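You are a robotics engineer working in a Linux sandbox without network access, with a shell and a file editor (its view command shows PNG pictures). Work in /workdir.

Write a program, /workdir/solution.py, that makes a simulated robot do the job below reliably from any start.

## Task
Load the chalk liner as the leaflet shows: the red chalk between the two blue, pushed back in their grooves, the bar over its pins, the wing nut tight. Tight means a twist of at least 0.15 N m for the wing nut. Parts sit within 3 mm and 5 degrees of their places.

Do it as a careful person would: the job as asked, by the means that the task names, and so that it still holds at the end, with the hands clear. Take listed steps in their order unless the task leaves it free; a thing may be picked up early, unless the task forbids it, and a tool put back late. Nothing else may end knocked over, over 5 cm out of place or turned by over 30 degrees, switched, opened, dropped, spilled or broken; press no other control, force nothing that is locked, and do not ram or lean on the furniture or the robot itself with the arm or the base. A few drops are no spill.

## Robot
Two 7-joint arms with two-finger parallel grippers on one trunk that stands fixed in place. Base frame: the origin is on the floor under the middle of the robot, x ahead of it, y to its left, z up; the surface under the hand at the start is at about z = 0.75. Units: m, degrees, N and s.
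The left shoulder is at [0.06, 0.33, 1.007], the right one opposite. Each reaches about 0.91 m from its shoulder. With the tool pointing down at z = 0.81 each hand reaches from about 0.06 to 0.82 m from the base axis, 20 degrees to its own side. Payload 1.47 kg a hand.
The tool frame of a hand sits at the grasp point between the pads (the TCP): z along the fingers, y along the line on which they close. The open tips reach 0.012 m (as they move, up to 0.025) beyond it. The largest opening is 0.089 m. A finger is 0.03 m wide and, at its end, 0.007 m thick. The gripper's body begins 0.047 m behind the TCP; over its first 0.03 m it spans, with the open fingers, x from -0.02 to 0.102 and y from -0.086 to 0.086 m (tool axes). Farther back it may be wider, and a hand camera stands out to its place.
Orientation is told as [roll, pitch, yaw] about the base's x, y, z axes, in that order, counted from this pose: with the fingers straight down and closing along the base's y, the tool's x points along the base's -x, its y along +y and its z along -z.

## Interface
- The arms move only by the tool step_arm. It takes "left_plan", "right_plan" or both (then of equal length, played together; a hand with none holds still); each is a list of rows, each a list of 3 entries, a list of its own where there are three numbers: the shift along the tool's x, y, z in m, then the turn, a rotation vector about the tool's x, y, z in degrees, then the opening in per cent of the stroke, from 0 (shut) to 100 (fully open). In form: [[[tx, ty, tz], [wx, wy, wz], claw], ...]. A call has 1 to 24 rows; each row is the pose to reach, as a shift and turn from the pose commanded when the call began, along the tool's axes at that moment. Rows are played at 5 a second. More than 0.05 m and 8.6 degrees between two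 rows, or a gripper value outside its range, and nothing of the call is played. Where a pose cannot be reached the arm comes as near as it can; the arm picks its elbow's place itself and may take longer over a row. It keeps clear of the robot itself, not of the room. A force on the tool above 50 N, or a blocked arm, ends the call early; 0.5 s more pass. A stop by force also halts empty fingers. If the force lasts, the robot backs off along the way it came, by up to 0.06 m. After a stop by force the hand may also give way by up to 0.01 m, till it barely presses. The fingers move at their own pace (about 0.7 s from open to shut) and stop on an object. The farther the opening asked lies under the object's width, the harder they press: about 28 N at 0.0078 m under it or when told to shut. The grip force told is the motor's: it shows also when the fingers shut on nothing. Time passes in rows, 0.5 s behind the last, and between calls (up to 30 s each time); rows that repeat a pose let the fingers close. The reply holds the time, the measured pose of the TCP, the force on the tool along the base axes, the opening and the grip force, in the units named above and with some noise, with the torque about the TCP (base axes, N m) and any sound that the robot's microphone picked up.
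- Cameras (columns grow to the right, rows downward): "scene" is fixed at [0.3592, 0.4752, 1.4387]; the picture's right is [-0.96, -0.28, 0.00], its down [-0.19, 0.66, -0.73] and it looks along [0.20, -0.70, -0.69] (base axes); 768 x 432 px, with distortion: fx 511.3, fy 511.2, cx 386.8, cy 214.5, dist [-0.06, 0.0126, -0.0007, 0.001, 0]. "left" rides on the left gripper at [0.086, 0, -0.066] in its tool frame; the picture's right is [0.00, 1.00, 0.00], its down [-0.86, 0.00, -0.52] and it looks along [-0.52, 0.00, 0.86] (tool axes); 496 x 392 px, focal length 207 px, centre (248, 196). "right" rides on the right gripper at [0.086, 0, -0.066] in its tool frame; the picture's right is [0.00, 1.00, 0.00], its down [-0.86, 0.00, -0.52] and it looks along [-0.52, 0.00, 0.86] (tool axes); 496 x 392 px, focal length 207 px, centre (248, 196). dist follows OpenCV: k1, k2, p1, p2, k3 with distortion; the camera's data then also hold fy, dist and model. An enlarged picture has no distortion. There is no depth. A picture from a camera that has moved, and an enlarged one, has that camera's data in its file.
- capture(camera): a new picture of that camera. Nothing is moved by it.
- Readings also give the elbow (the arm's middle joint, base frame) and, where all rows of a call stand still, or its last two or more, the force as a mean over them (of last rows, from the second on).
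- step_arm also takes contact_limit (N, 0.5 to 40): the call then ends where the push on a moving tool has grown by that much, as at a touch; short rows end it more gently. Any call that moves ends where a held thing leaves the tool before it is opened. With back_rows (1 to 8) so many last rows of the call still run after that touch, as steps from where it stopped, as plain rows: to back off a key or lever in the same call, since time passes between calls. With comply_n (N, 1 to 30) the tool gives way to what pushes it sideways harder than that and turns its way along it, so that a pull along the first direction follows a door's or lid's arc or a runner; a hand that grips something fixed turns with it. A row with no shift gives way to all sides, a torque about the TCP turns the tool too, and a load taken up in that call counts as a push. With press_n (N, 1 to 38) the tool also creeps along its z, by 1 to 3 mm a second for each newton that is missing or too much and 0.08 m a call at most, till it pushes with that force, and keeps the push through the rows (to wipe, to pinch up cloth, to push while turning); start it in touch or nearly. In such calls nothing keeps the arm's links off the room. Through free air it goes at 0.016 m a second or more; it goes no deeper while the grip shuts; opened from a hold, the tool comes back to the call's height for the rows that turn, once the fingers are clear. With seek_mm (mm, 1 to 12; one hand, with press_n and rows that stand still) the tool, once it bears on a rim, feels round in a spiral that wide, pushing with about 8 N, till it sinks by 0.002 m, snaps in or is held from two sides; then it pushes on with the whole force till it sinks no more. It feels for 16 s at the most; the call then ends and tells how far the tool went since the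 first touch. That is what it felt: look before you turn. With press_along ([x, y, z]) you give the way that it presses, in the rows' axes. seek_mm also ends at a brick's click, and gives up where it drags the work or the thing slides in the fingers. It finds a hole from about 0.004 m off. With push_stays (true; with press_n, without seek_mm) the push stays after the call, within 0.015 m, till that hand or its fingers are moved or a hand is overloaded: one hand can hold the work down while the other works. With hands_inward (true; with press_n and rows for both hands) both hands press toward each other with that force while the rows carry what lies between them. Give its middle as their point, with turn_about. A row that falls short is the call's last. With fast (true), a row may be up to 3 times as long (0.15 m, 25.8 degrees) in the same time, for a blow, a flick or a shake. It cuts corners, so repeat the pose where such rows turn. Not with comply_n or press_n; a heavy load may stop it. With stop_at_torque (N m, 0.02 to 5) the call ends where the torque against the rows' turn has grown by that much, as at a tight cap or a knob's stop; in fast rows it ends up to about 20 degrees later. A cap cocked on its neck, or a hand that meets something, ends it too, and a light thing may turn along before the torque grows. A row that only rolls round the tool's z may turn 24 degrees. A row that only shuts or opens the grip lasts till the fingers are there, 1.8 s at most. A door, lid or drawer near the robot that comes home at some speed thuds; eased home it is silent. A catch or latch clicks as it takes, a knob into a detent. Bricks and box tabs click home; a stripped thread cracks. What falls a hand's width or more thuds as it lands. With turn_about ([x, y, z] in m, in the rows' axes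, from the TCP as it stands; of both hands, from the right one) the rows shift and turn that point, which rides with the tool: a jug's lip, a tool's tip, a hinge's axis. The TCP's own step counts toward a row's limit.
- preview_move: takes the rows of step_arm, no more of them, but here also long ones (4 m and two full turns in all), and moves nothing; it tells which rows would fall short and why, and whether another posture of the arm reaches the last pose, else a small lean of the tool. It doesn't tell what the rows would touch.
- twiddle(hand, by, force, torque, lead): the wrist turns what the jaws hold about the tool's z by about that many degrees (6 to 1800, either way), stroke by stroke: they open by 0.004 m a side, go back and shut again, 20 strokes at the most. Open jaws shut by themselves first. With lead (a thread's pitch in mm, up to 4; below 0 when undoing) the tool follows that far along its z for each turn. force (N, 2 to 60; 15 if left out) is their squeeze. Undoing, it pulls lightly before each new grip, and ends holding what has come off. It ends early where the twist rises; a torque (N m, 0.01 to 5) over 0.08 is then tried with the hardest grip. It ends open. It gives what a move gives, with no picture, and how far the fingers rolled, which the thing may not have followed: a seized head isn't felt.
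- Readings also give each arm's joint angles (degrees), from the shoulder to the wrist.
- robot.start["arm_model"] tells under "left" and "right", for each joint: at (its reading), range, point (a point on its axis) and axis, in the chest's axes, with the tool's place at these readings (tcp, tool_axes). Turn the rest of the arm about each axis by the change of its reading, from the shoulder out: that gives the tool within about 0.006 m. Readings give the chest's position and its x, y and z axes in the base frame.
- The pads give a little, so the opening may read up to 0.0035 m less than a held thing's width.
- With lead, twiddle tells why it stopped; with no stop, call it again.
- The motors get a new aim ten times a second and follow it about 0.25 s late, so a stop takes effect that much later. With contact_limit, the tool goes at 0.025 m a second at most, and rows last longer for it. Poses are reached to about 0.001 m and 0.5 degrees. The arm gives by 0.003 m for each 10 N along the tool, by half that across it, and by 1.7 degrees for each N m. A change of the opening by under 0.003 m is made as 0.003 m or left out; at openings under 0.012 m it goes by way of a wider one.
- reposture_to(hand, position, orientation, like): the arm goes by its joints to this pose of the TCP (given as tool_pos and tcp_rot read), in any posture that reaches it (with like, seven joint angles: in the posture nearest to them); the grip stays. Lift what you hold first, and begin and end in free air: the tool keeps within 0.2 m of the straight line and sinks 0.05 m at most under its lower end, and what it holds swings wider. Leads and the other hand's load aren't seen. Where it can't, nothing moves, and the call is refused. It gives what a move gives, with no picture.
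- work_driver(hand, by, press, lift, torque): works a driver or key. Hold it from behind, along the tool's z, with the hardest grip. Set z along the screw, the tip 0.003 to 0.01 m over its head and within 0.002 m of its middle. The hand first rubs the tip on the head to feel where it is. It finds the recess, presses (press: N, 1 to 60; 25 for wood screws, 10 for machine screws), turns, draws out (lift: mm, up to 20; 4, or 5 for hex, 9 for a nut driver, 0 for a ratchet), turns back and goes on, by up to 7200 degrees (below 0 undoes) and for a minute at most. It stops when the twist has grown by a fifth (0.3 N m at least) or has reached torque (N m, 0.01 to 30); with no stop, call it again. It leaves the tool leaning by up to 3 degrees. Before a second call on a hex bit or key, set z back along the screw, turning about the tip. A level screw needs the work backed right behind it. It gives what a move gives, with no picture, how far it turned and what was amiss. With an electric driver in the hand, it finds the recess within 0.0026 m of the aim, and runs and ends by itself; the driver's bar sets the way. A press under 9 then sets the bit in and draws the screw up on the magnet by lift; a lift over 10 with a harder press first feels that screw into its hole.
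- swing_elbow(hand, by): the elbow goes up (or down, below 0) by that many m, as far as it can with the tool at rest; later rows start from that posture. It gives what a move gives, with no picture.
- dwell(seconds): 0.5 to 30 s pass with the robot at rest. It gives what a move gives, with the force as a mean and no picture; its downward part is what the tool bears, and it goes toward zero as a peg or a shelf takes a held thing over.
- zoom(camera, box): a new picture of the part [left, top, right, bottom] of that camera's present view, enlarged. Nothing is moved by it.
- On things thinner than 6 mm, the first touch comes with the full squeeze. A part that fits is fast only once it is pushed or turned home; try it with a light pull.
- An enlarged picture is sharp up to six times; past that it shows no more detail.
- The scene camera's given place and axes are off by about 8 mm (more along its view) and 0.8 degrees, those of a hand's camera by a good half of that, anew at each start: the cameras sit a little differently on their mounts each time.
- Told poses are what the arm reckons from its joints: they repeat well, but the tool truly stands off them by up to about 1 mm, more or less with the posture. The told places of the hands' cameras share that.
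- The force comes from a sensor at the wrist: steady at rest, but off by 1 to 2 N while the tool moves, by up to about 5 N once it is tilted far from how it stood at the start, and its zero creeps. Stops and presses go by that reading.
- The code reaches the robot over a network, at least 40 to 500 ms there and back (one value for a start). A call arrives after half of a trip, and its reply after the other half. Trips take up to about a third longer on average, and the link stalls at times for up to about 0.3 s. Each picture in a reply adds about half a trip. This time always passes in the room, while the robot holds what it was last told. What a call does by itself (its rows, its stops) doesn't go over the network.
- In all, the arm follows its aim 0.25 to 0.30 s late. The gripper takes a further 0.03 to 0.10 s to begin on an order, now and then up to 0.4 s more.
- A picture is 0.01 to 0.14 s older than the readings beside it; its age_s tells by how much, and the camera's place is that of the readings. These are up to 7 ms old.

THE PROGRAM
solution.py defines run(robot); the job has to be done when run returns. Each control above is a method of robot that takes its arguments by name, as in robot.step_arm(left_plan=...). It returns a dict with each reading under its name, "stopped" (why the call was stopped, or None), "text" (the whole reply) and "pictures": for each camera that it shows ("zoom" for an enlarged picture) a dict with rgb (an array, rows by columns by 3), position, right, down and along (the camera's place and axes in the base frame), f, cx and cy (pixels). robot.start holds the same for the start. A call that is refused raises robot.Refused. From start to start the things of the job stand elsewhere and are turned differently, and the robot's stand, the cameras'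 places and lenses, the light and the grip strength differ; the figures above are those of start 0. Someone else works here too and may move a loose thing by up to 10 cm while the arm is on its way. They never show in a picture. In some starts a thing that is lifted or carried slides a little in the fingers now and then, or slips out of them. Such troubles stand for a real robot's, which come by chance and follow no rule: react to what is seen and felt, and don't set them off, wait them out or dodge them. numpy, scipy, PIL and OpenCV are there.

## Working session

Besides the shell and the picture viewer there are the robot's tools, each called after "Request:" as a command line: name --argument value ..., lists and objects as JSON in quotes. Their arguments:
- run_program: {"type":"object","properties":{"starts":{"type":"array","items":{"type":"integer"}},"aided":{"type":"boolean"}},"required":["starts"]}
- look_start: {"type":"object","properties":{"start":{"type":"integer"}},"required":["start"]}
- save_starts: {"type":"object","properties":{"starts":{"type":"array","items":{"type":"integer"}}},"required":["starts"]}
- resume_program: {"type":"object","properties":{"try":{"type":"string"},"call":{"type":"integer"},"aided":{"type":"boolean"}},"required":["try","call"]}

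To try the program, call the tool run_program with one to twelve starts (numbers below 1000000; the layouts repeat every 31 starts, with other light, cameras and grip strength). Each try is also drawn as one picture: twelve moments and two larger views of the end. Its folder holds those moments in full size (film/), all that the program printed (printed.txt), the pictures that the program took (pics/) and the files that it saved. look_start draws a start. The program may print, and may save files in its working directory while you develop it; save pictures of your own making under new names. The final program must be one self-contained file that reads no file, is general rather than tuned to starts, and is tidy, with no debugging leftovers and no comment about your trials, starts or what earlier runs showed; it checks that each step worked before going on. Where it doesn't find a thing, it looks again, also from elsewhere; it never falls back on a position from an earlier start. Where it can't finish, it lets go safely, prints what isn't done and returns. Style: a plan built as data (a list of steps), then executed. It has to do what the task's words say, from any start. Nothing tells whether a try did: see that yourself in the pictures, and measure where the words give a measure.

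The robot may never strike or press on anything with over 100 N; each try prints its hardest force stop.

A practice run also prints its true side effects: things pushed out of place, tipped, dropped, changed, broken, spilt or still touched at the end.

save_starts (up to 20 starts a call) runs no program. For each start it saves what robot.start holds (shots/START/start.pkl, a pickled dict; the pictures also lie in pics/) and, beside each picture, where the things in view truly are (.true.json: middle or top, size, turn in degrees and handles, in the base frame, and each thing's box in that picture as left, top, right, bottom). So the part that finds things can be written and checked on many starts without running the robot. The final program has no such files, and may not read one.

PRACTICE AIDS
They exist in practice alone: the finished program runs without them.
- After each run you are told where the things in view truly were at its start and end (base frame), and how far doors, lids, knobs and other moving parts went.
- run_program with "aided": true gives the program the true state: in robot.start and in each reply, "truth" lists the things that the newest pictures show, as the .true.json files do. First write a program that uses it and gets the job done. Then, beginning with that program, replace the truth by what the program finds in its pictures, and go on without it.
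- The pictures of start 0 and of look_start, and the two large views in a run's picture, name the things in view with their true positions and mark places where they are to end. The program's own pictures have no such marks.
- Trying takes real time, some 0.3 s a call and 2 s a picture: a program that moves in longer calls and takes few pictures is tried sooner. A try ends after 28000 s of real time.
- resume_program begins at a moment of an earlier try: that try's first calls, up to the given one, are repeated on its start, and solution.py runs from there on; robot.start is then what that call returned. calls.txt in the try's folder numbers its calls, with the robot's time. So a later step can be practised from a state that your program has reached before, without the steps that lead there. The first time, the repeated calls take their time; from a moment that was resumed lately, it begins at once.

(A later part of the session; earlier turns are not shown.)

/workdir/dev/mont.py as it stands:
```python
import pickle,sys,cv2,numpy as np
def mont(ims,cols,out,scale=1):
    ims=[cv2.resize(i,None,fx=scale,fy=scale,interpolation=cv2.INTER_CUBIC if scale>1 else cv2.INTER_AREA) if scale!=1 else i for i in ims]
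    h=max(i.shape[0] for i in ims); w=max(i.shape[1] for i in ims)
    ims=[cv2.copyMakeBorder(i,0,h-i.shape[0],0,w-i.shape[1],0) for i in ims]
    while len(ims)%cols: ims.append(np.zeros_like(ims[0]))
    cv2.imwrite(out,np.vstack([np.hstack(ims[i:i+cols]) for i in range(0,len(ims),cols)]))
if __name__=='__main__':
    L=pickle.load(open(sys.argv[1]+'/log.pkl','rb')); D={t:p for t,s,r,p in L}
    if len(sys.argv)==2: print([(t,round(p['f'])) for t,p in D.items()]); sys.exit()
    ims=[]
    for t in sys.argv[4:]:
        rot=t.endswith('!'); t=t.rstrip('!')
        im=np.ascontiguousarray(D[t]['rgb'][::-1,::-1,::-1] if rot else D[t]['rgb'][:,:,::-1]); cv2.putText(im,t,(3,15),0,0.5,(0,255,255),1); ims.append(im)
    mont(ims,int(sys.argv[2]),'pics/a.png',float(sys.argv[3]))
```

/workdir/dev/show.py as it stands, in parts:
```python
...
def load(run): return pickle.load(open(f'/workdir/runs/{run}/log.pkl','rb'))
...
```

```bash
cd /workdir; cat dev/src/e_cell.py dev/src/f_handle.py
```

```text
# --------------------------------------------------------------- the workplace and its things

TABLE_ABOUT = 0.75
LOOKING_HEIGHT, OVERVIEW_HEIGHT = 0.10, 0.19
# How far a fit may move a thing: three shifts (mm) and three turns (degrees).
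RESTING, TUMBLED = (5, 5, 0.3, 0.6, 0.6, 5), (5, 5, 7, 14, 14, 5)
Load = namedtuple("Load", "hand part held grip")


def around(shape, pose, margin):
    """Points that enclose a shape with a margin."""
    return np.vstack([apply(pose, shape.points) + margin * way for way in (X, -X, Y, -Y)])


class Cell:
    """The two hands, what is known of the things, and the ways to look at them and move among them."""

    def __init__(self, robot):
        self.robot = robot
        self.right, self.left = self.hands = Hand(robot, "right"), Hand(robot, "left")
        self.board = None
        self.holder, self.bar, self.nut = Holder("holder"), Bar("bar"), Nut("wing nut", brass)
        self.chalks = [Chalk("blue chalk", blue), Chalk("red chalk", red), Chalk("blue chalk", blue)]
        self.parts = [self.holder, *self.chalks, self.bar, self.nut]
        self.parked = set()
        self.load = None
        self.threaded = False       # whether the nut has been started on the stud

    def things(self, *but):
        if self.load:
            self.load.part.pose = self.load.hand.pose @ self.load.held
        return [(BOARD, self.board)] + [(part.shape, part.pose) for part in self.parts
                                        if part.pose is not None and part not in but]

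    def level(self, part, points, share=100):
        """The height of what may lie under this part at these points; with none, the board's."""
        if points is None:
            return self.board[2, 3]
        above = self.parts[[type(other) for other in self.parts].index(type(part)):]
        heights = [shape.height(apply(inv(pose), points)) + pose[2, 3] for shape, pose in self.things(*above)]
        return max(np.percentile(np.max(heights, axis=0).clip(min=0), share, method="lower"),
                   self.board[2, 3] - BOARD_THICKNESS)

    def room(self, tool, opening, *but):
        """The least room around the hand at this pose; the gripper's body has to keep farther off."""
        least = np.inf
        for shape, pose in [(SURROUNDINGS, self.board), *self.things(*but)]:
            least = min(least, gap(fingers_at(opening), tool, shape, pose),
                        gap(GRIPPER, tool, shape, pose, 25 * MM) - 6 * MM)
            if least < 0:
                break
        return least

    # ---- moving about

    def passable(self, hand, start, goal):
        """Whether the straight way between two poses is within reach and clear of everything."""
        carried = self.load[1:2] if self.load else ()
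        for tool in hand.route(start, goal, 0.02)[::-2]:
            if hand.spare_reach(tool) < 2 * MM or self.room(tool, max(hand.asked, hand.opening), *carried) < 7 * MM:
                return False
            if carried and any(gap(carried[0].shape, tool @ self.load.held, shape, pose) < 4 * MM
                               for shape, pose in self.things(*carried)):
                return False
        return True

    def travel(self, hand, goal, within=2 * MM):
        """Brings a hand to a pose over the things, on the lowest way that is clear."""
        for other in self.hands:
            if other is not hand:
                self.park(other)
        self.parked.discard(hand)
        lowest = self.board[2, 3] + (0.052 if self.load else 0.075)
        for lift, inward in product(np.arange(0, 0.16, 0.012), (0, 0.06)):
            ends = [raised(end, max(0, lowest + lift - end[2, 3])) for end in (hand.pose, goal)]
            vias = [hand.drawn_in(end, inward) for end in ends] if inward else []
            way = [ends[0], *vias, ends[1]]
            if all(self.passable(hand, a, b) for a, b in zip(way, way[1:])):
                break
        else:
            way = [hand.drawn_in(raised(end, max(0, lowest + 0.1 - end[2, 3]))) for end in (hand.pose, goal)]
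        step = 0.02 if self.load else 0.04
        for pose in way:
            if min(norm(hand.pose - pose), norm(goal - pose)) > MM:
                hand.go(pose, 8 * MM, step)
        hand.go(goal, within, step)

    def park(self, hand):
        """Takes a hand up and aside, out of the other one's way."""
        if hand not in self.parked:
            rest = tool_pose(hand.shoulder + (0.3, -0.12 * hand.sense, 0), -90 * hand.sense)
            if hand.place[2] < TABLE_ABOUT + 0.15:
                hand.go(raised(hand.pose, 0.05), 10 * MM)
                hand.go(hand.drawn_in(raised(hand.pose, 0.06), 0.05), 10 * MM)
            hand.go(rest, 10 * MM)
            self.parked.add(hand)

    def viewpoint(self, hand, target, height):
        """A pose from which the hand's camera looks down on a point, and how poor it is."""
        options = []
        for yaw in range(0, 360, 20):
            wish = tool_pose(target + height * Z, yaw) @ shift(x=-0.45 * height)
            tool = hand.drawn_in(wish)
            x, y, z = apply(inv(tool @ CAMERA), target)
            if hand.can(tool) and self.room(tool, STROKE) > 10 * MM:
                options.append((abs(hand.wrist_at(tool) - hand.wrist) / 200 + norm(tool - wish) / 0.04
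                                + 4 * max(0, abs(x / z) - 0.5) + 8 * max(0, abs(y / z + 0.3) - 0.35), tool))
        return min(options, key=lambda option: option[0], default=(np.inf, None))

    def look_at(self, target, height):
        """Brings the handiest camera over a point; gives its hand."""
        options = [(*self.viewpoint(hand, target, height), hand) for hand in self.hands]
        _, tool, hand = min(options, key=lambda option: option[0] + 1.5 * (option[2] in self.parked))
        if tool is None:
            raise Setback("no camera can be brought there")
        hand.asked = STROKE
        self.travel(hand, tool, 10 * MM)
        return hand

    # ---- finding things

    def possible(self, part, pose):
        """Whether the part could lie there: not on the leaflet, and not where its twin is."""
        place = apply(pose, part.shape.middle)
        x, y, _ = apply(inv(self.board), place)
        twins = [other for other in self.parts
                 if other is not part and other.name == part.name and other.pose is not None]
        return (-0.35 < x < BOARD.high[0] and abs(y) < 0.42
                and all(norm((other.place - place)[:2]) > 8 * MM for other in twins))

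    def fit(self, part, views, pose, slack):
        """The part's fit near a pose; it may turn out to lie higher or aslant."""
        others = self.things(part)
        pose = part.settled(pose, partial(self.level, part))
        found = fit(views, part.shape, pose, slack, others, part.colour)
        if 0.2 < found.score < 0.62 and part is not self.holder:
            tumbled = fit(views, part.shape, found.pose, TUMBLED, others, part.colour)
            found = tumbled if tumbled.score > found.score + 0.1 else found
        if found.count < 25 or not part.shown(views, found.pose, others) or not self.possible(part, found.pose):
            return found._replace(score=0.0)
        return found._replace(pose=part.tidy(found.pose))

    def candidates(self, part, views):
        """Fits of the part anywhere in the pictures, the best first."""
        groups = (group for group in part.guesses(views, partial(self.level, part)) if self.possible(part, group[0]))
        found = []
        for group in islice(groups, 5):
            slack = (*RESTING[:5], 16 if len(group) > 2 else 5)
            found.append(max((self.fit(part, views, pose, slack) for pose in group), key=lambda one: one.score))
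        return sorted(found, key=lambda one: -one.score)

    def still_there(self, part, view, slack=RESTING):
        """Brings the part's pose up to date if the picture shows it about where it was."""
        found = self.fit(part, [view], part.pose, slack)
        if found.score > GOOD_FIT:
            self.update(part, found.pose)
        return found.score > GOOD_FIT

    def update(self, part, pose):
        """Notes a part's new pose; what lies on the holder goes along with that."""
        if part is self.holder and part.pose is not None:
            carried = self.load.part if self.load else None
            for other in self.parts[1:]:
                if other.pose is not None and other is not carried:
                    x, y, z = apply(inv(part.pose), other.place)
                    if abs(x) < 0.045 and -0.075 < y < 0 and GROOVE_FLOOR < z:
                        other.pose = pose @ inv(part.pose) @ other.pose
        part.pose = pose

    def follow_board(self, view):
        """Keeps up with the board, which lies loose on the table."""
        found = fit([view], MAT, self.board, (6, 6, 0.1, 0.1, 0.1, 2), self.things()[1:], green)
        if found.count < 40:
            return
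        if found.score < GOOD_FIT:
            rough = find_mat([view], self.board[2, 3] + MAT_TOP)
            found = fit([view], MAT, rough.pose, (15, 15, 0.1, 0.1, 0.1, 4), self.things()[1:], green)
        moved = norm(apply(found.pose, MAT.points) - apply(self.board, MAT.points), axis=1).max()
        if found.score > GOOD_FIT and moved > 3 * MM:
            self.board = shift(*found.pose[:2, 3], self.board[2, 3]) @ turn(z=azimuth(found.pose[:3, 0]))

    def confirm(self, part):
        """Takes a close look where the part is thought to be; tells whether it was found there."""
        for _ in range(2):
            aim = part.place
            hand = self.look_at(aim, LOOKING_HEIGHT)
            view = hand.close_up(around(part.shape, part.pose, 18 * MM))
            found = [self.fit(part, [view], part.pose, RESTING)]
            if found[0].score < 0.6:
                found += self.candidates(part, [view])[:1]
            best = max(found, key=lambda one: one.score)
            if best.score < GOOD_FIT:
                return False
            self.update(part, best.pose)
            if norm(part.place - aim) < 12 * MM:
                break
        return True

    def locate(self, part):
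        """Finds a part: where it was last seen, else around there, else all over the workplace."""
        last = [] if part.pose is None else [part.place]
        if last and self.confirm(part):
            return
        spots = apply(self.board, [(x, y, 0) for x in (0.02, -0.17) for y in (-0.2, 0, 0.2)])
        spots = sorted(spots, key=lambda spot: norm(spot - (last or [self.board[:3, 3]])[0]))
        for spot in [*last, *spots]:
            view = self.look_at(spot, OVERVIEW_HEIGHT).picture()
            self.follow_board(view)
            for found in self.candidates(part, [view])[:2]:
                if found.score > 0.3:
                    self.update(part, found.pose)
                    if self.confirm(part):
                        return
        part.pose = None
        raise Setback(f"the {part.name} is nowhere to be seen")


# ------------------------------------------------------------------- picking up, putting down

# tool: the pose in which the part is taken; held: the part's pose in the tool's frame after that.
Grip = namedtuple("Grip", "cost tool held hold opening")
HOVER = 30 * MM
NUT_LEAN = 22       # a nut let go at this angle from upright falls onto its foot


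def grips(part, pose):
    """Ways to take the part as it lies, the best first; whether they are free is not yet known."""
    found = []
    for hold, side in product(part.holds, (1, -1)):
        point, line = apply(pose, hold.point), side * pose[:3, :3] @ hold.line
        if abs(line[2]) > 0.35:
            continue
        across = unit(line * (1, 1, 0))
        upright = frame(axes=np.c_[np.cross(across, -Z), across, -Z])
        for tilt, lean in product((0, 12, -12, 24, -24, 36, -36), (0, 5, -5, 10, -10)):
            axes = upright @ turn(x=lean) @ turn(y=tilt)
            squared = frame(point, rot(swing(line, axes[:3, 1]))) @ frame(-point) @ pose
            for aside, (rank, depth) in product((0, 6, -6, 10.5, -10.5, 12, -12), enumerate(hold.depths)):
                tool = frame(point) @ axes @ shift(-aside * MM, 0, depth * MM - tip_reach(hold.width))
                held = part.tidy(inv(tool) @ squared, -Z)
                cost = (hold.cost + abs(tilt) / 12 + abs(lean) / 7 + 0.4 * rank + 0.03 * abs(aside)
                        + 0.4 * (abs(aside) > 11) + (apply(held, part.shape.middle)[0] < -15 * MM))
                found.append(Grip(cost, tool, held, hold, hold.width + 13 * MM))
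    return sorted(found, key=lambda grip: grip.cost)


def plan(cell, part, pose, goals, suits=None):
    """The best (hand, grip, goal) that takes the part from this pose to one of the goals, or None."""
    def within_reach(hand, tool):
        return hand.can(tool) and hand.can(raised(tool, HOVER))

    hands = sorted(cell.hands, key=lambda hand: hand in cell.parked)
    for grip in grips(part, pose):
        able = [hand for hand in hands if within_reach(hand, grip.tool)] if not suits or suits(grip) else []
        ways = [(hand, goal) for hand in able for goal in goals if within_reach(hand, goal @ inv(grip.held))]
        if ways and free(cell, part, grip, grip.tool):
            for hand, goal in ways:
                if free(cell, part, grip, goal @ inv(grip.held)):
                    return hand, grip, goal
    return None


def free(cell, part, grip, tool, margin=0.7 * MM):
    """Whether the fingers have room to come down at this pose, and to shut."""
    return cell.room(tool, grip.hold.width, part) > margin and all(
        cell.room(raised(tool, height), grip.opening, part) > margin + height / 8 for height in (0, 8 * MM, HOVER))


def lay_bys(cell, part, rests):
    """Poses in which the part could be put down on the free table in front of the board."""
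    poses = []
    for y, yaw, rest in product((0.06, -0.03, 0.15), range(0, 360, 30), rests):
        pose = cell.board @ shift(-0.16, y) @ turn(z=yaw) @ rest @ frame(-part.shape.middle)
        pose = raised(pose, cell.board[2, 3] - BOARD_THICKNESS - apply(pose, part.shape.points)[:, 2].min())
        if all(gap(part.shape, pose, *thing) > 12 * MM for thing in cell.things(part)):
            poses.append(pose)
    return poses


def pick(cell, part, hand, grip):
    """Takes the part and lifts it, looking once more from above it and once before shutting."""
    hand.asked = grip.opening
    cell.travel(hand, raised(grip.tool, HOVER))
    before = part.pose
    if not cell.still_there(part, hand.close_up(around(part.shape, part.pose, 10 * MM))):
        raise Setback(f"the {part.name} is no longer where it was")
    was, now = (apply(pose, grip.hold.point) for pose in (before, part.pose))
    tool = frame(now) @ turn(z=rotvec(part.pose @ inv(before))[2]) @ frame(-was) @ grip.tool
    if not free(cell, part, grip, tool, -0.3 * MM):
        raise Setback(f"there is no room beside the {part.name}")
    hand.go(raised(tool, 14 * MM), 0.7 * MM)
    if hand.feel(tool, 3) and hand.place[2] > tool[2, 3] + 1.5 * MM:
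        raise Setback(f"the fingers met something on their way to the {part.name}")
    if not cell.still_there(part, hand.close_up(around(part.shape, part.pose, 10 * MM))) \
            or norm(apply(part.pose, grip.hold.point) - now) > 3 * MM:
        raise Setback(f"the {part.name} has moved")
    hand.jaws(grip.hold.width - grip.hold.squeeze)
    if not hand.holding or not -4 * MM < hand.opening - grip.hold.width < 1.5 * MM:
        hand.jaws(grip.opening)
        raise Setback(f"the fingers did not shut on the {part.name}")
    cell.load = Load(hand, part, grip.held, grip)
    if hand.feel(raised(hand.pose, 15 * MM), 6, step=4 * MM):
        raise Setback(f"the {part.name} does not come up")
    check_load(cell)


def check_load(cell, view=None):
    """Makes sure that the part is still in the fingers, and measures how it sits there."""
    hand, part, held, grip = cell.load
    others = cell.things(part)[1:]
    if not hand.holding:
        raise Setback(f"the {part.name} has left the fingers")
    view = view or hand.close_up(around(part.shape, hand.pose @ held, 8 * MM))
    found = max((fit([view], part.shape, view.tool @ held, slack, others, part.colour, view.tool[:3, :3], grip.hold.point)
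                 for slack in ((3, 1.5, 2, 1.5, 3, 1.5), (9, 1.5, 6, 3, 20, 3))),
                key=lambda one: one.score)
    if found.score < 0.35:
        raise Setback(f"the {part.name} sits oddly in the fingers")
    cell.load = cell.load._replace(held=part.tidy(inv(view.tool) @ found.pose, -Z))
    part.pose = hand.pose @ cell.load.held


def let_go(cell):
    """Opens the fingers and takes the hand up off the part."""
    hand, part, held, grip = cell.load
    part.pose, cell.load = part.tidy(hand.pose @ held), None
    hand.jaws(grip.opening)
    hand.go(raised(hand.pose, HOVER), 4 * MM, step=10 * MM)


def put_down(cell, goal):
    """Sets what is carried down on the table."""
    hand, part = cell.load[:2]
    cell.travel(hand, raised(goal, 20 * MM) @ inv(cell.load.held))
    check_load(cell)
    tool = hand.pose
    bottom = apply(tool @ cell.load.held, part.shape.points)[:, 2].min()
    hand.feel(raised(tool, cell.board[2, 3] - BOARD_THICKNESS - bottom - 2 * MM), 2.5, step=2.5 * MM)
    let_go(cell)


def drag(cell, part):
    """Draws a part that cannot be taken toward the robot, under the shut fingertips."""
    top = np.r_[part.place[:2], apply(part.pose, part.shape.points)[:, 2].max()]
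    for tilt, yaw, hand in product((0, 15, 30, 42), (90, -90), cell.hands):
        tool = frame(top, cell.board[:3, :3]) @ turn(y=-tilt) @ turn(z=yaw) @ DOWN @ shift(z=-tip_reach(0))
        if hand.can(raised(tool, HOVER)) and hand.can(tool) and cell.room(raised(tool, 3 * MM), 0, part) > MM:
            hand.asked = 0
            cell.travel(hand, raised(tool, HOVER))
            hand.feel(raised(tool, -8 * MM), 3)
            way = hand.pose[:3, :3].T @ cell.board[:3, 0] * -35 * MM
            hand.play([(way * k / 10, np.zeros(3)) for k in range(1, 11)], press_n=3,
                      press_along=[float(v) for v in -hand.pose[2, :3]])
            hand.go(raised(hand.pose, HOVER), 5 * MM)
            return
    raise Setback(f"the {part.name} lies where no hand can take it")


def set_aside(cell, part, seats=(), suits=None):
    """Moves the part to the table, to where it can be taken for one of the seats.

    A nut that lies on its side is stood up there, if need be after being laid the right way round.
    """
    def with_sequel(poses, goals, suits):
        return list(islice((pose for pose in poses if not goals or plan(cell, part, pose, goals, suits)), 12))

    if part is cell.nut and part.pose[2, 2] < 0.7:
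        standing = lay_bys(cell, part, [turn(x=lean) for lean in (NUT_LEAN, -NUT_LEAN)])
        lying = lay_bys(cell, part, [turn(x=side) for side in (90, -90)])
        move = (plan(cell, part, part.pose, standing, tips_only)
                or plan(cell, part, part.pose, with_sequel(lying, standing, tips_only)))
    else:
        move = plan(cell, part, part.pose, with_sequel(lay_bys(cell, part, [np.eye(4)]), seats, suits))
    if move:
        pick(cell, part, *move[:2])
        put_down(cell, move[2])
    else:
        drag(cell, part)


def fetch(cell, part, seats, suits):
    """Takes the part with a grip that suits one of its seats on the holder, and gives that seat."""
    for _ in range(5):
        cell.locate(part)
        goals = [cell.holder.pose @ seat for seat in seats]
        move = plan(cell, part, part.pose, goals, suits)
        if move:
            pick(cell, part, *move[:2])
            return inv(cell.holder.pose) @ move[2]
        set_aside(cell, part, goals, suits)
    raise Setback(f"the {part.name} could not be taken so as to fit")


def tips_only(grip):
    return grip.hold is Nut.tips and grip.cost < 3.5
```

```bash
cd /workdir; cat dev/src/g_steps.py dev/src/z_plan.py
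```

```text
# ------------------------------------------------------------------------------ the steps

def find_board(cell):
    """The board's rough pose, from the first pictures or else from pictures taken for it."""
    pictures = cell.robot.start["pictures"]
    views = [View(pictures["scene"])] + [View(pictures[hand.side], None, hand.opening) for hand in cell.hands]
    found = find_mat(views, TABLE_ABOUT + BOARD_THICKNESS + MAT_TOP)
    for hand in cell.hands:
        if found.score < 0.25:
            hand.go(tool_pose((0.5, -0.15 * hand.sense, 1.05), -90 * hand.sense), 10 * MM)
            views.append(hand.picture())
            cell.parked.discard(hand)
            cell.park(hand)
            found = find_mat(views, TABLE_ABOUT + BOARD_THICKNESS + MAT_TOP)
    if found.score < 0.25:
        raise Setback("the board with its green mat is nowhere to be seen")
    cell.board = found.pose


def prepare(cell, side):
    """Calibrates a hand: its camera on the mat's edges, its height by a touch on the table."""
    hand = getattr(cell, side)
    hand.mount, hand.asked = np.eye(4), STROKE
    over = cell.board[:3, 3] + (-0.03, 0, 0.17)
    first = tool_pose(over, azimuth(over - hand.shoulder) - 40 * hand.sense)
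    cell.travel(hand, hand.drawn_in(first), 10 * MM)
    views = []
    for quarter in range(4):
        if quarter:
            hand.spin(90 * hand.sense)
        hand.rest(2)
        views.append(hand.picture())
    rough = find_mat(views, cell.board[2, 3] + MAT_TOP)
    if rough.score < 0.25:
        raise Setback("the mat is not under the hand")
    cell.board, hand.asked = rough.pose, 0

    spot = apply(cell.board, (-0.15, 0, 0))
    spot[2] = TABLE_ABOUT + tip_reach(0)
    touch = tool_pose(spot, azimuth(spot - hand.shoulder) + 90 * hand.sense)
    cell.travel(hand, raised(touch, 0.03))
    touched = hand.feel(raised(touch, -0.03), 2.5)
    top = hand.place[2] - tip_reach(0) + BOARD_THICKNESS
    hand.go(raised(hand.pose, 0.05), 10 * MM)
    if not touched:
        raise Setback("the table was not felt")

    hand.mount, cell.board, miss = calibrate(views, raised(cell.board, top - cell.board[2, 3]))
    if miss > 0.5:
        raise Setback("the pictures of the mat do not agree")
    for part in cell.parts:
        if part.pose is None:
            found = cell.candidates(part, views)
            part.pose = found[0].pose if found and found[0].score > 0.4 else None


def on_holder(cell, part, seat):
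    """How the part lies off its seat: its shift along the holder's axes, and its angle."""
    if part.pose is None:
        return np.full(3, np.inf), np.inf
    poses = [part.tidy(inv(cell.holder.pose) @ part.pose) @ symmetry for symmetry in part.symmetries]
    return poses[0][:3, 3] - seat[:3, 3], min(norm(rotvec(inv(seat) @ pose)) for pose in poses)


def head_view(cell, hand):
    """A close picture of the holder's head and what is on it; brings the holder's pose up to date."""
    view = hand.close_up(apply(cell.holder.pose, box((-58, 58), (-108, 30), (5, 32)) * MM))
    if not cell.still_there(cell.holder, view):
        found = cell.candidates(cell.holder, [hand.picture()])
        if not found or found[0].score < GOOD_FIT:
            raise Setback("the holder is no longer where it was")
        cell.update(cell.holder, found[0].pose)
        raise Setback("the holder has moved")
    return view


def stud_view(cell, hand):
    """A close picture of the stud and the nut at it; brings the holder's place up to date by the stud."""
    head_view(cell, hand)
    view = hand.close_up(apply(cell.holder.pose, box((-22, 22), (-35, 9), (28, 52)) * MM))
    found = fit([view], STUD, cell.holder.pose, (1.2, 1.2, 0.05, 0.1, 0.1, 0.1), cell.things(cell.holder))
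    if found.score > GOOD_FIT and found.count > 25:
        cell.holder.pose = found.pose
    return view


def aim(cell, pose, look=head_view):
    """Brings what is carried to a pose in the holder's frame, correcting by what the camera sees."""
    hand = cell.load.hand
    for _ in range(3):
        check_load(cell, look(cell, hand))
        tool = cell.holder.pose @ pose @ inv(cell.load.held)
        distance, angle = hand.off(tool)
        if distance > 0.4 * MM or angle > 0.7:
            hand.go(tool, 0.5 * MM, step=5 * MM)
        if distance < 2 * MM and angle < 2:
            return


def lower(cell, pose, force, step):
    """Lowers what is carried to a pose in the holder's frame; tells how far above it that ended."""
    hand = cell.load.hand
    tool = cell.holder.pose @ pose @ inv(cell.load.held)
    hand.feel(raised(hand.pose, tool[2, 3] - hand.place[2]), force, step)
    return hand.place[2] - tool[2, 3]


def seen_at(cell, part, seat):
    """Whether a fresh look shows the part near its seat; brings its pose up to date."""
    if norm(on_holder(cell, part, seat)[0]) > 30 * MM:
        return False
    hand = cell.look_at(apply(cell.holder.pose, (0, -45 * MM, HOLDER_TOP)), LOOKING_HEIGHT)
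    return cell.still_there(part, head_view(cell, hand))


def ready_holder(cell):
    """Finds the holder and takes off it what has fallen onto it."""
    cell.locate(cell.holder)
    for part, placed in ((cell.nut, nut_is_on), (cell.bar, bar_is_on)):
        for _ in range(3):
            if part.pose is None or gap(part.shape, part.pose, HOLDER, cell.holder.pose) > 3 * MM or placed(cell):
                break
            cell.locate(part)
            if not placed(cell):
                set_aside(cell, part)


def push_back(cell, chalk, seat, short):
    """Pushes a chalk along its groove with the side of the shut fingers."""
    seat = cell.holder.pose @ seat
    for hand, yaw in product(cell.hands, (180, 0)):
        home = seat @ shift(-CHALK_HALF - FINGER_HALF + MM, 0, tip_reach(0) - 4 * MM) @ turn(z=yaw) @ DOWN
        start = frame(-seat[:3, 0] * (short + 6 * MM)) @ home
        if hand.can(raised(start, HOVER)) and hand.can(home):
            hand.asked = 0
            cell.travel(hand, raised(start, HOVER))
            if not hand.feel(start, 3):
                hand.feel(home, 8, step=2 * MM)
                chalk.pose = seat
                hand.go(start)
            hand.go(raised(start, HOVER), 5 * MM)
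            return
    raise Setback(f"no hand reaches the end of the {chalk.name}")


def chalk_is_in(cell, groove):
    """Whether the chalk lies right back in its groove; one that lies short of that is pushed back."""
    chalk, seat = cell.chalks[groove], CHALK_SEATS[groove]
    for _ in range(3):
        if not seen_at(cell, chalk, seat):
            return False
        (aside, along, up), angle = on_holder(cell, chalk, seat)
        if abs(aside) > 2 * MM or abs(up) > 2 * MM or angle > 3.5 or along > 1.5 * MM:
            return False
        if along > -1.3 * MM:
            return True
        push_back(cell, chalk, seat, -along)
    return False


def seat_chalk(cell, groove):
    """Lays a chalk in its groove a little short of the end, and slides it back."""
    chalk = cell.chalks[groove]
    if chalk_is_in(cell, groove):
        return
    if chalk.pose is None or norm(on_holder(cell, chalk, CHALK_SEATS[groove])[0]) < 30 * MM:
        cell.locate(chalk)
        if chalk_is_in(cell, groove):
            return
    if norm(on_holder(cell, cell.bar, BAR_SEAT)[0]) < 10 * MM:
        if cell.threaded:
            raise Setback(f"the {chalk.name} is out of its groove under the screwed-on bar")
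        cell.locate(cell.bar)
        set_aside(cell, cell.bar)
    seat = fetch(cell, chalk, [CHALK_SEATS[groove] @ end for end in chalk.symmetries], lambda grip: grip.cost < 3)
    hand, short = cell.load.hand, shift(y=-5 * MM) @ seat
    cell.travel(hand, cell.holder.pose @ raised(short, 14 * MM) @ inv(cell.load.held))
    aim(cell, raised(short, 9 * MM))
    if lower(cell, raised(short, 0.6 * MM), 2.5, 2 * MM) > 2 * MM:
        raise Setback(f"the {chalk.name} does not go into its groove")
    check_load(cell, head_view(cell, hand))
    along = on_holder(cell, chalk, seat)[0][1]
    hand.feel(frame(cell.holder.pose[:3, 1] * (0.3 * MM - along)) @ hand.pose, 5, step=1.5 * MM)
    let_go(cell)
    if not chalk_is_in(cell, groove):
        raise Setback(f"the {chalk.name} does not lie in its groove")


def bar_is_on(cell):
    if not seen_at(cell, cell.bar, BAR_SEAT):
        return False
    off, angle = on_holder(cell, cell.bar, BAR_SEAT)
    return norm(off[:2]) < 2 * MM and abs(off[2]) < 1.8 * MM and angle < 3


def seat_bar(cell):
    """Lowers the bar over the stud and the pins, its wide side to the chalks, and lets it down."""
    if bar_is_on(cell):
        return
    fetch(cell, cell.bar, [raised(BAR_SEAT, 4 * MM)], lambda grip: grip.cost < 1.5)
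    over = raised(BAR_SEAT, STUD_TOP + 4 * MM + BAR_HALF[2] - BAR_SEAT[2, 3])
    hand = cell.load.hand
    cell.travel(hand, cell.holder.pose @ raised(over, 2 * MM) @ inv(cell.load.held))
    for _ in range(4):
        aim(cell, over)
        if lower(cell, raised(BAR_SEAT, -MM), 3, 2 * MM) < 7 * MM:
            break
        hand.go(cell.holder.pose @ over @ inv(cell.load.held), step=5 * MM)
    else:
        raise Setback("the bar does not go over its pins")
    let_go(cell)
    cell.bar.pose = cell.holder.pose @ BAR_SEAT
    if not bar_is_on(cell):
        raise Setback("the bar does not lie flat over its pins")


def check_chalks(cell):
    for groove, chalk in enumerate(cell.chalks):
        if not chalk_is_in(cell, groove):
            raise Setback(f"the {chalk.name} is not back in its groove")


# ---- the wing nut

STROKE_FROM, STROKE_TURN = -100, 180        # the wrist's angle where a stroke begins, and its length
WINGS_FREE = 42 * MM                        # the opening at which the fingers pass round the wings
PRESS_RUNNING, PRESS_TIGHTENING = 3, 28     # the harder push keeps the loose holder from turning along
TWIST = 0.30


def nut_is_on(cell):
    """Whether a fresh look shows the nut upright on the stud."""
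    if norm(on_holder(cell, cell.nut, NUT_SEAT)[0]) > 20 * MM:
        return False
    hand = cell.look_at(cell.nut.place, LOOKING_HEIGHT)
    return on_stud(cell, hand)


def on_stud(cell, hand):
    """Whether the hand's camera shows the nut on the stud; brings the nut's pose up to date."""
    head_view(cell, hand)
    height = on_holder(cell, cell.nut, NUT_SEAT)[0][2]
    guess = cell.holder.pose @ raised(NUT_SEAT, height)
    guess = guess @ turn(z=azimuth(cell.nut.pose[:3, 0]) - azimuth(guess[:3, 0]))
    view = hand.close_up(around(NUT, guess, 8 * MM))
    found = fit([view], NUT, guess, (1.2, 1.2, 1.2, 1.5, 1.5, 20), cell.things(cell.nut)[1:], brass)
    if found.score > 0.4:
        cell.nut.pose = found.pose
    off = on_holder(cell, cell.nut, NUT_SEAT)[0]
    return found.score > 0.4 and norm(off[:2]) < 2 * MM and off[2] < STUD_TOP - NUT_SEAT[2, 3] + MM


def start_nut(cell):
    """Sets the nut on the stud and gives it its first turn."""
    if nut_is_on(cell):
        return
    cell.threaded = False
    top = raised(NUT_SEAT, STUD_TOP - NUT_SEAT[2, 3])
    fetch(cell, cell.nut, [top @ turn(z=yaw) for yaw in range(0, 360, 30)], square_pinch)
    hand = cell.load.hand
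    top = min((top @ turn(z=yaw) for yaw in range(0, 360, 5)),
              key=lambda seat: abs(hand.wrist_at(cell.holder.pose @ seat @ inv(cell.load.held)) + 130))
    cell.travel(hand, cell.holder.pose @ raised(top, 7 * MM) @ inv(cell.load.held))
    for _ in range(4):
        aim(cell, raised(top, 3 * MM), stud_view)
        if MM < lower(cell, raised(top, -4 * MM), 2, 1.5 * MM) < 4.5 * MM:
            check_load(cell, stud_view(cell, hand))
            if norm(on_holder(cell, cell.nut, top)[0][:2]) < 1.2 * MM:
                break
        hand.go(cell.holder.pose @ raised(top, 4 * MM) @ inv(cell.load.held), step=5 * MM)
    else:
        raise Setback("the nut does not go onto the stud")
    bore = [float(v) for v in cell.load.held[:3, 3]]
    hand.spin(min(260, 160 - hand.wrist), press_n=PRESS_RUNNING, stop_at_torque=0.12, turn_about=bore)
    cell.nut.pose, cell.load, cell.threaded = hand.pose @ cell.load.held, None, True
    hand.jaws(WINGS_FREE)
    if not on_stud(cell, hand):
        raise Setback("the nut did not take the thread")


def square_pinch(grip):
    return grip.hold is Nut.pinch and grip.held[2, 2] < -0.999 and abs(grip.held[0, 3]) < MM


def take_wings(cell):
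    """Shuts the fingers on the wings of the nut on the stud, the wrist ready for a stroke."""
    def pinches():
        place = apply(cell.nut.pose, Nut.pinch.point) + (tip_reach(0) - Nut.pinch.depths[0] * MM) * Z
        return [tool_pose(place, azimuth(cell.nut.pose[:3, 0]) + half) for half in (0, 180)]

    options = [(hand, tool) for hand in cell.hands for tool in pinches() if hand.spare_reach(tool) > 3 * MM]
    if not options:
        raise Setback("no hand reaches the nut on the stud")
    hand, tool = min(options, key=lambda option: abs(option[0].wrist_at(option[1]) - STROKE_FROM + 20)
                     + 400 * (option[0].off(option[1])[0] > 10 * MM))
    hand.asked = WINGS_FREE
    if hand.off(tool)[0] > 10 * MM:
        cell.travel(hand, raised(tool, HOVER))
        if not on_stud(cell, hand):
            raise Setback("the nut is not on the stud")
        hand.feel(tool, 3)
    else:
        hand.spin(hand.wrist_at(tool) - hand.wrist_at(hand.pose))
    if not on_stud(cell, hand):
        raise Setback("the nut is not on the stud")
    tool = min(pinches(), key=lambda tool: hand.off(tool)[1])
    if hand.off(tool)[0] > 0.8 * MM or hand.off(tool)[1] > 2:
        hand.go(tool, 0.8 * MM, step=4 * MM)
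    hand.jaws(0)
    if not hand.holding or hand.opening > 4.5 * MM:
        hand.jaws(WINGS_FREE)
        raise Setback("the fingers did not shut on the wings")
    return hand


def stroke(cell, press, twist):
    """Turns the nut clockwise by half a turn at most; gives the angle and whether the twist ended it."""
    hand = take_wings(cell)
    held, start = inv(hand.pose) @ cell.nut.pose, hand.wrist
    hand.rest(3 if press < 10 else 6, press_n=press)
    stopped = hand.spin(min(STROKE_TURN, 165 - hand.wrist), press_n=press, stop_at_torque=twist)
    cell.nut.pose = hand.pose @ held
    hand.jaws(WINGS_FREE)
    return hand.wrist - start, bool(stopped)


def run_nut_down(cell):
    """Screws the nut on lightly till it stands just above the bar."""
    for _ in range(30):
        if on_holder(cell, cell.nut, NUT_SEAT)[0][2] < 2.2 * MM or stroke(cell, PRESS_RUNNING, 0.12)[1]:
            return
    raise Setback("the nut does not run down the stud")


def tighten(cell):
    """Turns the nut till the twist is reached, and makes sure that it is reached again at once."""
    for _ in range(14):
        angle, stopped = stroke(cell, PRESS_TIGHTENING, TWIST)
        if stopped and angle < 25:
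            return
    raise Setback("the nut does not come tight")


def check_all(cell):
    """The last look: every part in its place."""
    check_chalks(cell)
    if not bar_is_on(cell):
        raise Setback("the bar does not lie flat over its pins")
    if not nut_is_on(cell) or on_holder(cell, cell.nut, NUT_SEAT)[0][2] > 2 * MM:
        raise Setback("the nut is not down on the bar")


def hands_clear(cell):
    for hand in cell.hands:
        cell.park(hand)


def make_safe(cell):
    """After a setback: sets down what is still held, frees the hands and looks for what fell."""
    load = cell.load
    if load and load.hand.holding:
        hand, part = load[:2]
        hand.go(raised(hand.pose, HOVER), 5 * MM, step=10 * MM)
        goals = lay_bys(cell, part, [frame(axes=(hand.pose @ load.held)[:3, :3])])
        goals = [goal for goal in goals if hand.can(goal @ inv(load.held))]
        put_down(cell, min(goals, key=lambda goal: hand.off(goal @ inv(load.held))[1]))
        return
    cell.load = None
    for hand in cell.hands:
        if hand.place[2] < TABLE_ABOUT + 0.1:
            hand.go(raised(hand.pose, HOVER), 5 * MM, step=10 * MM)
    if load:
        cell.locate(load.part)


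# ------------------------------------------------------------------------------- the plan

# After a setback the plan goes on from the step named by resume; steps that are done only look.
Step = namedtuple("Step", "name action arguments setbacks resume")
READY = "the holder found and clear"

PLAN = [
    Step("the board found", find_board, (), 1, None),
    Step("the left hand calibrated", prepare, ("left",), 2, None),
    Step("the right hand calibrated", prepare, ("right",), 2, None),
    Step(READY, ready_holder, (), 5, None),
    Step("a blue chalk back in the far groove", seat_chalk, (2,), 8, READY),
    Step("the red chalk back in the middle groove", seat_chalk, (1,), 8, READY),
    Step("a blue chalk back in the near groove", seat_chalk, (0,), 8, READY),
    Step("the bar over its pins", seat_bar, (), 10, READY),
    Step("the chalks still right back", check_chalks, (), 3, READY),
    Step("the wing nut on its thread", start_nut, (), 12, READY),
    Step("the wing nut run down", run_nut_down, (), 5, READY),
    Step("the chalks right back before they are clamped", check_chalks, (), 3, READY),
    Step("the wing nut tight", tighten, (), 4, READY),
    Step("every part seen in its place", check_all, (), 2, READY),
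    Step("the hands clear", hands_clear, (), 2, None),
]


def attempt(action, *arguments):
    """Carries out an action; tells whether it went through."""
    try:
        action(*arguments)
    except Setback as setback:
        print("  setback:", setback)
        return False
    return True


def run(robot):
    cell, names = Cell(robot), [step.name for step in PLAN]
    setbacks, number = Counter(), 0
    while number < len(PLAN):
        step = PLAN[number]
        if attempt(step.action, cell, *step.arguments):
            print("done:", step.name)
            number += 1
            continue
        setbacks[step.name] += 1
        attempt(make_safe, cell)
        if setbacks[step.name] > step.setbacks:
            attempt(hands_clear, cell)
            print("NOT DONE:", "; ".join(names[number:]))
            return
        number = names.index(step.resume or step.name)
```

```bash
cd /workdir; ls runs/016_start0; tail -n 60 runs/016_start0/printed.txt | cut -c1-220; tail -n 50 runs/016_start0/calls.txt | cut -c1-260
```

```text
calls.txt
film
film.png
log.pkl
pics
printed.txt
solution.py
[ 177.6] == seat_bar ()
[ 180.0]   confirm bar #33 True best 0.75 569.3 120.1 774.0 -0.2 0.2 -0.0
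[ 180.0] pick bar right cost 0.00 tool [569.3 120.1 790.7] z [ 0.  0. -1.] x [-1.  0.  0.] held 0.0 0.0 16.7 0.0 -179.8 -0.0
[ 183.1]   see bar #34 True score 0.84 n 234 moved [ 0.8 -0.9 -0.4] at 570.1 119.2 773.6 -0.1 0.2 -0.1
[ 186.7]   see bar #35 True score 0.86 n 234 moved [0.6 0.  0.2] at 570.8 119.2 773.8 0.0 -0.0 -0.2
[ 190.0]   held #36 0.3 -0.0 16.5 0.2 -179.9 -0.7 score ['0.83', '0.83'] w 44.9
[ 195.1]   see holder #37 True score 0.75 n 193 moved [ 0.3 -0.  -0.1] at 575.5 -75.5 763.1 -0.1 -0.3 -0.2
[ 195.1]   held #37 0.4 0.0 16.4 0.2 -179.9 -1.0 score ['0.83', '0.83'] w 44.9
[ 200.1] STOP right stopped in row 11 (right hand): the force on the tool changed by as much as was asked; the commanded pose now  at [576.2 -98.  806.7] F [-0.2  0.1  0.8] M [-0.02 -0.01  0.  ]
[ 200.1]   lower ended 4.2 above
[ 202.6]   on_holder bar [0. 0. 0.] 0.0
[ 203.7]   see holder #38 True score 0.77 n 386 moved [-0.  -0.3  0.2] at 575.5 -75.8 763.2 -0.4 -0.2 -0.3
[ 203.7]   see bar #38 True score 0.80 n 244 moved [ 0.5 -0.3  0.2] at 575.8 -98.4 787.6 0.1 0.1 -0.4
[ 203.7]   on_holder bar [ 0.49 -0.26  0.23] 0.6
done: the bar over its pins
[ 203.7] == check_chalks ()
[ 203.7]   on_holder blue chalk [ 0.14 -0.54 -0.16] 0.6
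[ 204.9]   see holder #39 True score 0.79 n 377 moved [-0.1  0.6 -0.1] at 575.4 -75.1 763.1 -0.3 -0.1 -0.3
[ 204.9]   see blue chalk #39 True score 0.82 n 80 moved [ 0.1 -0.1 -0.1] at 540.3 -137.6 778.1 0.0 0.0 -89.7
[ 204.9]   on_holder blue chalk [ 0.29 -0.68 -0.25] 0.7
[ 204.9]   on_holder red chalk [ 0.12 -0.6  -0.24] 0.2
[ 206.1]   see holder #40 True score 0.75 n 402 moved [-0.3 -0.1  0.1] at 575.0 -75.3 763.2 -0.2 0.0 -0.3
[ 206.1]   see red chalk #40 True score 0.82 n 80 moved [ 0.  -0.1 -0. ] at 574.9 -137.9 778.2 0.0 0.0 -90.2
[ 206.1]   on_holder red chalk [ 0.16 -0.7  -0.27] 0.3
[ 206.1]   on_holder blue chalk [ 0.01 -0.47 -0.32] 0.3
[ 207.3]   see holder #41 True score 0.79 n 386 moved [ 0.2 -0.1  0. ] at 575.2 -75.3 763.2 -0.4 -0.1 -0.3
[ 207.3]   see blue chalk #41 True score 0.91 n 67 moved [ 0.1 -0.2 -0.2] at 610.0 -138.0 778.2 0.0 0.0 -89.5
[ 207.3]   on_holder blue chalk [ 0.07 -0.63 -0.49] 0.8
done: the chalks still right back
[ 207.3] == start_nut ()
[ 211.6]   confirm wing nut #42 True best 0.69 664.7 120.0 761.9 -0.0 -0.2 89.7
[ 211.6] pick wing nut left cost 0.00 tool [664.6 120.  796.3] z [ 0.  0. -1.] x [-0.01 -1.    0.  ] held -0.0 -0.0 34.4 0.0 179.9 0.0
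[ 223.4]   see wing nut #43 True score 0.70 n 206 moved [0.4 0.5 0.2] at 665.0 120.5 762.1 -0.1 0.0 89.8
[ 227.0]   see wing nut #44 True score 0.66 n 187 moved [-0.  -0.6 -0.1] at 665.0 119.9 762.0 0.1 0.1 89.9
[ 230.0]   held #45 1.0 0.2 35.3 -1.9 179.6 -1.5 score ['0.56', '0.56'] w 2.9
  setback: the left hand falls short of its pose
[ 238.0] == make_safe ()
[ 240.1] put_down 414.6 -15.0 750.0 -0.2 -1.4 -124.4 tool z [-0. -0. -1.] x [ 0.55  0.84 -0.01] wrist_at -101
[ 243.7]   held #46 -2.1 0.4 39.3 -1.9 179.3 -0.8 score ['0.48', '0.51'] w 2.9
[ 248.7] == ready_holder ()
  setback: the left hand falls short of its pose
[ 253.0] == make_safe ()
[ 253.0] == ready_holder ()
  setback: the left hand falls short of its pose
[ 255.7] == make_safe ()
[ 255.7] == ready_holder ()
  setback: the left hand falls short of its pose
[ 258.3] == make_safe ()
[ 258.3] == ready_holder ()
  setback: the left hand falls short of its pose
[ 261.0] == make_safe ()
[ 261.0] == ready_holder ()
  setback: the left hand falls short of its pose
[ 263.6] == make_safe ()
[ 263.6] == ready_holder ()
  setback: the left hand falls short of its pose
[ 266.2] == make_safe ()
[ 266.2] == hands_clear ()
  setback: the left hand falls short of its pose
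NOT DONE: the holder found and clear; a blue chalk back in the far groove; the red chalk back in the middle groove; a blue chalk back in the near groove; the bar over its pins; the chalks still right back; the wing nut o
155 211.6 s step_arm
156 211.7 s zoom
157 213.1 s step_arm
158 215.1 s step_arm
159 219.4 s step_arm
160 222.5 s step_arm
161 223.4 s step_arm
162 223.5 s zoom
163 224.5 s step_arm
164 225.3 s step_arm
165 227.0 s step_arm
166 227.1 s zoom
167 228.5 s step_arm
168 230.0 s step_arm
169 230.1 s zoom
170 231.1 s step_arm
171 234.2 s step_arm
172 236.2 s step_arm
173 237.1 s step_arm
174 238.0 s step_arm
175 239.1 s step_arm
176 240.1 s step_arm
177 242.8 s step_arm
178 243.7 s step_arm
179 243.8 s zoom
180 246.2 s step_arm
181 247.2 s step_arm
182 248.7 s step_arm
183 249.6 s step_arm
184 251.3 s step_arm
185 252.1 s step_arm
186 253.0 s step_arm
187 253.9 s step_arm
188 254.8 s step_arm
189 255.7 s step_arm
190 256.6 s step_arm
191 257.4 s step_arm
192 258.3 s step_arm
193 259.2 s step_arm
194 260.1 s step_arm
195 261.0 s step_arm
196 261.9 s step_arm
197 262.7 s step_arm
198 263.6 s step_arm
199 264.5 s step_arm
200 265.4 s step_arm
201 266.2 s step_arm
202 267.1 s step_arm
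203 268.0 s step_arm
204 268.9 s step_arm
```

```bash
cd /workdir; cat dev/lib.py dev/show.py dev/ed.py; python3 -c "
import pickle
s=pickle.load(open('shots/0/start.pkl','rb'))
import numpy as np
np.set_printoptions(suppress=True,precision=4,linewidth=200)
for side in ('left','right'):
    m=s['arm_model'][side]
    print(side)
    for k,v in m.items(): print(k,np.array(v))
print(s.keys())
"
```

```text
import glob,pickle,sys,time,cv2,numpy as np
sys.path.insert(0,'/workdir/dev')
from mont import mont
_src=''.join(open(f).read() for f in sorted(glob.glob('/workdir/dev/src/*.py')))
open('/tmp/allsrc.py','w').write(_src)
exec(compile(_src,'/tmp/allsrc.py','exec'))
np.set_printoptions(precision=4,suppress=True,linewidth=160)
def overlay(view,items,scale=1,text='',fingers=False):
    im=np.ascontiguousarray(view.rgb[:,:,::-1].astype(np.uint8))
    if scale!=1: im=cv2.resize(im,None,fx=scale,fy=scale,interpolation=cv2.INTER_CUBIC)
    cols=[(0,255,255),(255,0,255),(0,255,0),(255,255,0),(255,255,255),(0,0,255)]
    for k,(shape,pose) in enumerate(items):
        idx,_=shape.edges_seen(apply(inv(pose),view.eye)); pts=apply(pose,shape.at[idx])
        if not fingers: pts=pts[view.sees(pts)]
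        for u,v in (view.project(pts)+0.5)*scale-0.5:
            if abs(u)<5000 and abs(v)<5000: cv2.circle(im,(int(round(u*16)),int(round(v*16))),12,cols[k%6],-1,cv2.LINE_AA,4)
    cv2.putText(im,text,(3,15),0,0.5,(0,255,255),1)
    return im
def p6(pose): return np.r_[pose[:3,3]*1000,rotvec(pose)].round(2)
# show.py RUN cols scale n n n ... : logged pictures with the best fit of each shape drawn in
import sys; sys.path.insert(0,'/workdir/dev')
from lib import *
SH=dict(HOLDER=HOLDER,CHALK=CHALK,BAR=BAR,NUT=NUT,MAT=MAT)
def load(run): return pickle.load(open(f'/workdir/runs/{run}/log.pkl','rb'))
def getview(e):
    pic=dict(e['pic']); pic['rgb']=cv2.imdecode(pic['jpg'],1); return View(pic,e['mount'],e['w'])
if __name__=='__main__':
    L=load(sys.argv[1]); ims=[]
    for a in sys.argv[4:]:
        raw=a.endswith('r'); n=int(a.rstrip('r')); e=L[n]; best={}
        for f in e['fits']:
            key=f[0] if f[0]!='CHALK' else ('CHALK',tuple((f[1][:2,3]*50).round()))
            if key not in best or f[4]>best[key][4]: best[key]=f
        items=[] if raw else [(SH[f[0]],f[3]) for f in best.values()]
        ims.append(overlay(getview(e),items,float(sys.argv[3]),f"#{n} t{e['t']:.0f} {e['side']} "+' '.join('%s %.2f'%(f[0][:3],f[4]) for f in best.values())))
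    mont(ims,int(sys.argv[2]),'/workdir/pics/a.png')

def sub(path,pairs):
    p='/workdir/dev/src/'+path if '/' not in path else path; s=open(p).read()
    for a,b in pairs:
        assert s.count(a)==1,(path,s.count(a),a)
        s=s.replace(a,b)
    open(p,'w').write(s)
def between(path,a,b,new):
    p='/workdir/dev/src/'+path if '/' not in path else path; s=open(p).read(); i=s.index(a); j=s.index(b,i) if b else len(s)
    open(p,'w').write(s[:i]+new+s[j:])
left
at [  33.03  -10.62    5.74  107.72    1.     82.81 -141.53]
range [[-175.  175.]
 [-116.  118.]
 [-175.  175.]
 [  -3.  181.]
 [-175.  175.]
 [ -95.  178.]
 [-175.  175.]]
point [[0.06   0.33   0.    ]
 [0.06   0.33   0.    ]
 [0.0147 0.3594 0.288 ]
 [0.0549 0.327  0.2976]
 [0.3274 0.1082 0.3318]
 [0.3274 0.1082 0.3318]
 [0.3869 0.0609 0.2349]]
axis [[ 0.      0.     -1.    ]
 [ 0.545   0.8384  0.    ]
 [ 0.1545 -0.1004 -0.9829]
 [ 0.6247  0.7806  0.0184]
 [-0.7761  0.6182  0.1245]
 [ 0.6231  0.7821  0.0011]
 [-0.0012 -0.0005  1.    ]]
slides [False False False False False False False]
tcp [0.3871 0.0609 0.0851]
tool_axes [[-1.      0.0013 -0.0012]
 [ 0.0013  1.      0.0005]
 [ 0.0012  0.0005 -1.    ]]
right
at [  74.38  -42.78  -39.25  118.18  -25.65   96.78 -139.63]
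range [[-175.  175.]
 [-116.  118.]
 [-175.  175.]
 [  -3.  181.]
 [-175.  175.]
 [ -95.  178.]
 [-175.  175.]]
point [[ 0.06   -0.33    0.    ]
 [ 0.06   -0.33    0.    ]
 [ 0.0064 -0.5216  0.2151]
 [ 0.0464 -0.5018  0.2427]
 [ 0.3216 -0.3131  0.3521]
 [ 0.3216 -0.3131  0.3521]
 [ 0.3795 -0.2641  0.255 ]]
axis [[ 0.      0.      1.    ]
 [-0.9631  0.2693  0.    ]
 [-0.1829 -0.6541  0.734 ]
 [-0.6208  0.6558  0.4297]
 [ 0.7583  0.6413  0.1169]
 [-0.6457  0.7636 -0.0003]
 [-0.0007 -0.001  -1.    ]]
slides [False False False False False False False]
tcp [ 0.3794 -0.2643  0.1052]
tool_axes [[-1.      0.0027  0.0007]
 [ 0.0027  1.     -0.001 ]
 [-0.0007 -0.001  -1.    ]]
dict_keys(['stopped', 'text', 'time', 'left_tool_pos', 'left_tcp_rot', 'left_contact_force', 'left_moment', 'left_width', 'left_gripper_force', 'left_joint angles', 'left_elbow', 'right_tool_pos', 'right_tcp_rot', 'right_contact_force', 'right_moment', 'right_width', 'right_gripper_force', 'right_joint angles', 'right_elbow', 'chest position', 'chest axes', 'pictures', 'arm_model'])
```

```bash
cd /workdir; cat > solution.py <<'EOF'
import numpy as np
def run(robot):
    print(robot.start["text"])
    r=robot.step_arm(left_plan=[[[0,0,0],[0,0,0],0]])
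    print(r["text"])
    for ang in (20,-20):
        p=robot.preview_move(left_plan=[[[0,0,0],[0,0,ang*k],0] for k in range(1,12)])
        print(ang,p["text"])
    for d in ([0.03,0,0],[-0.03,0,0],[0,0.03,0],[0,-0.03,0],[0,0,-0.03]):
        p=robot.preview_move(left_plan=[[[v*k for v in d],[0,0,0],0] for k in range(1,5)])
        print(d,p["text"])
    print({k:v for k,v in p.items() if k!='pictures'})
EOF
```

```text
(no output)
```

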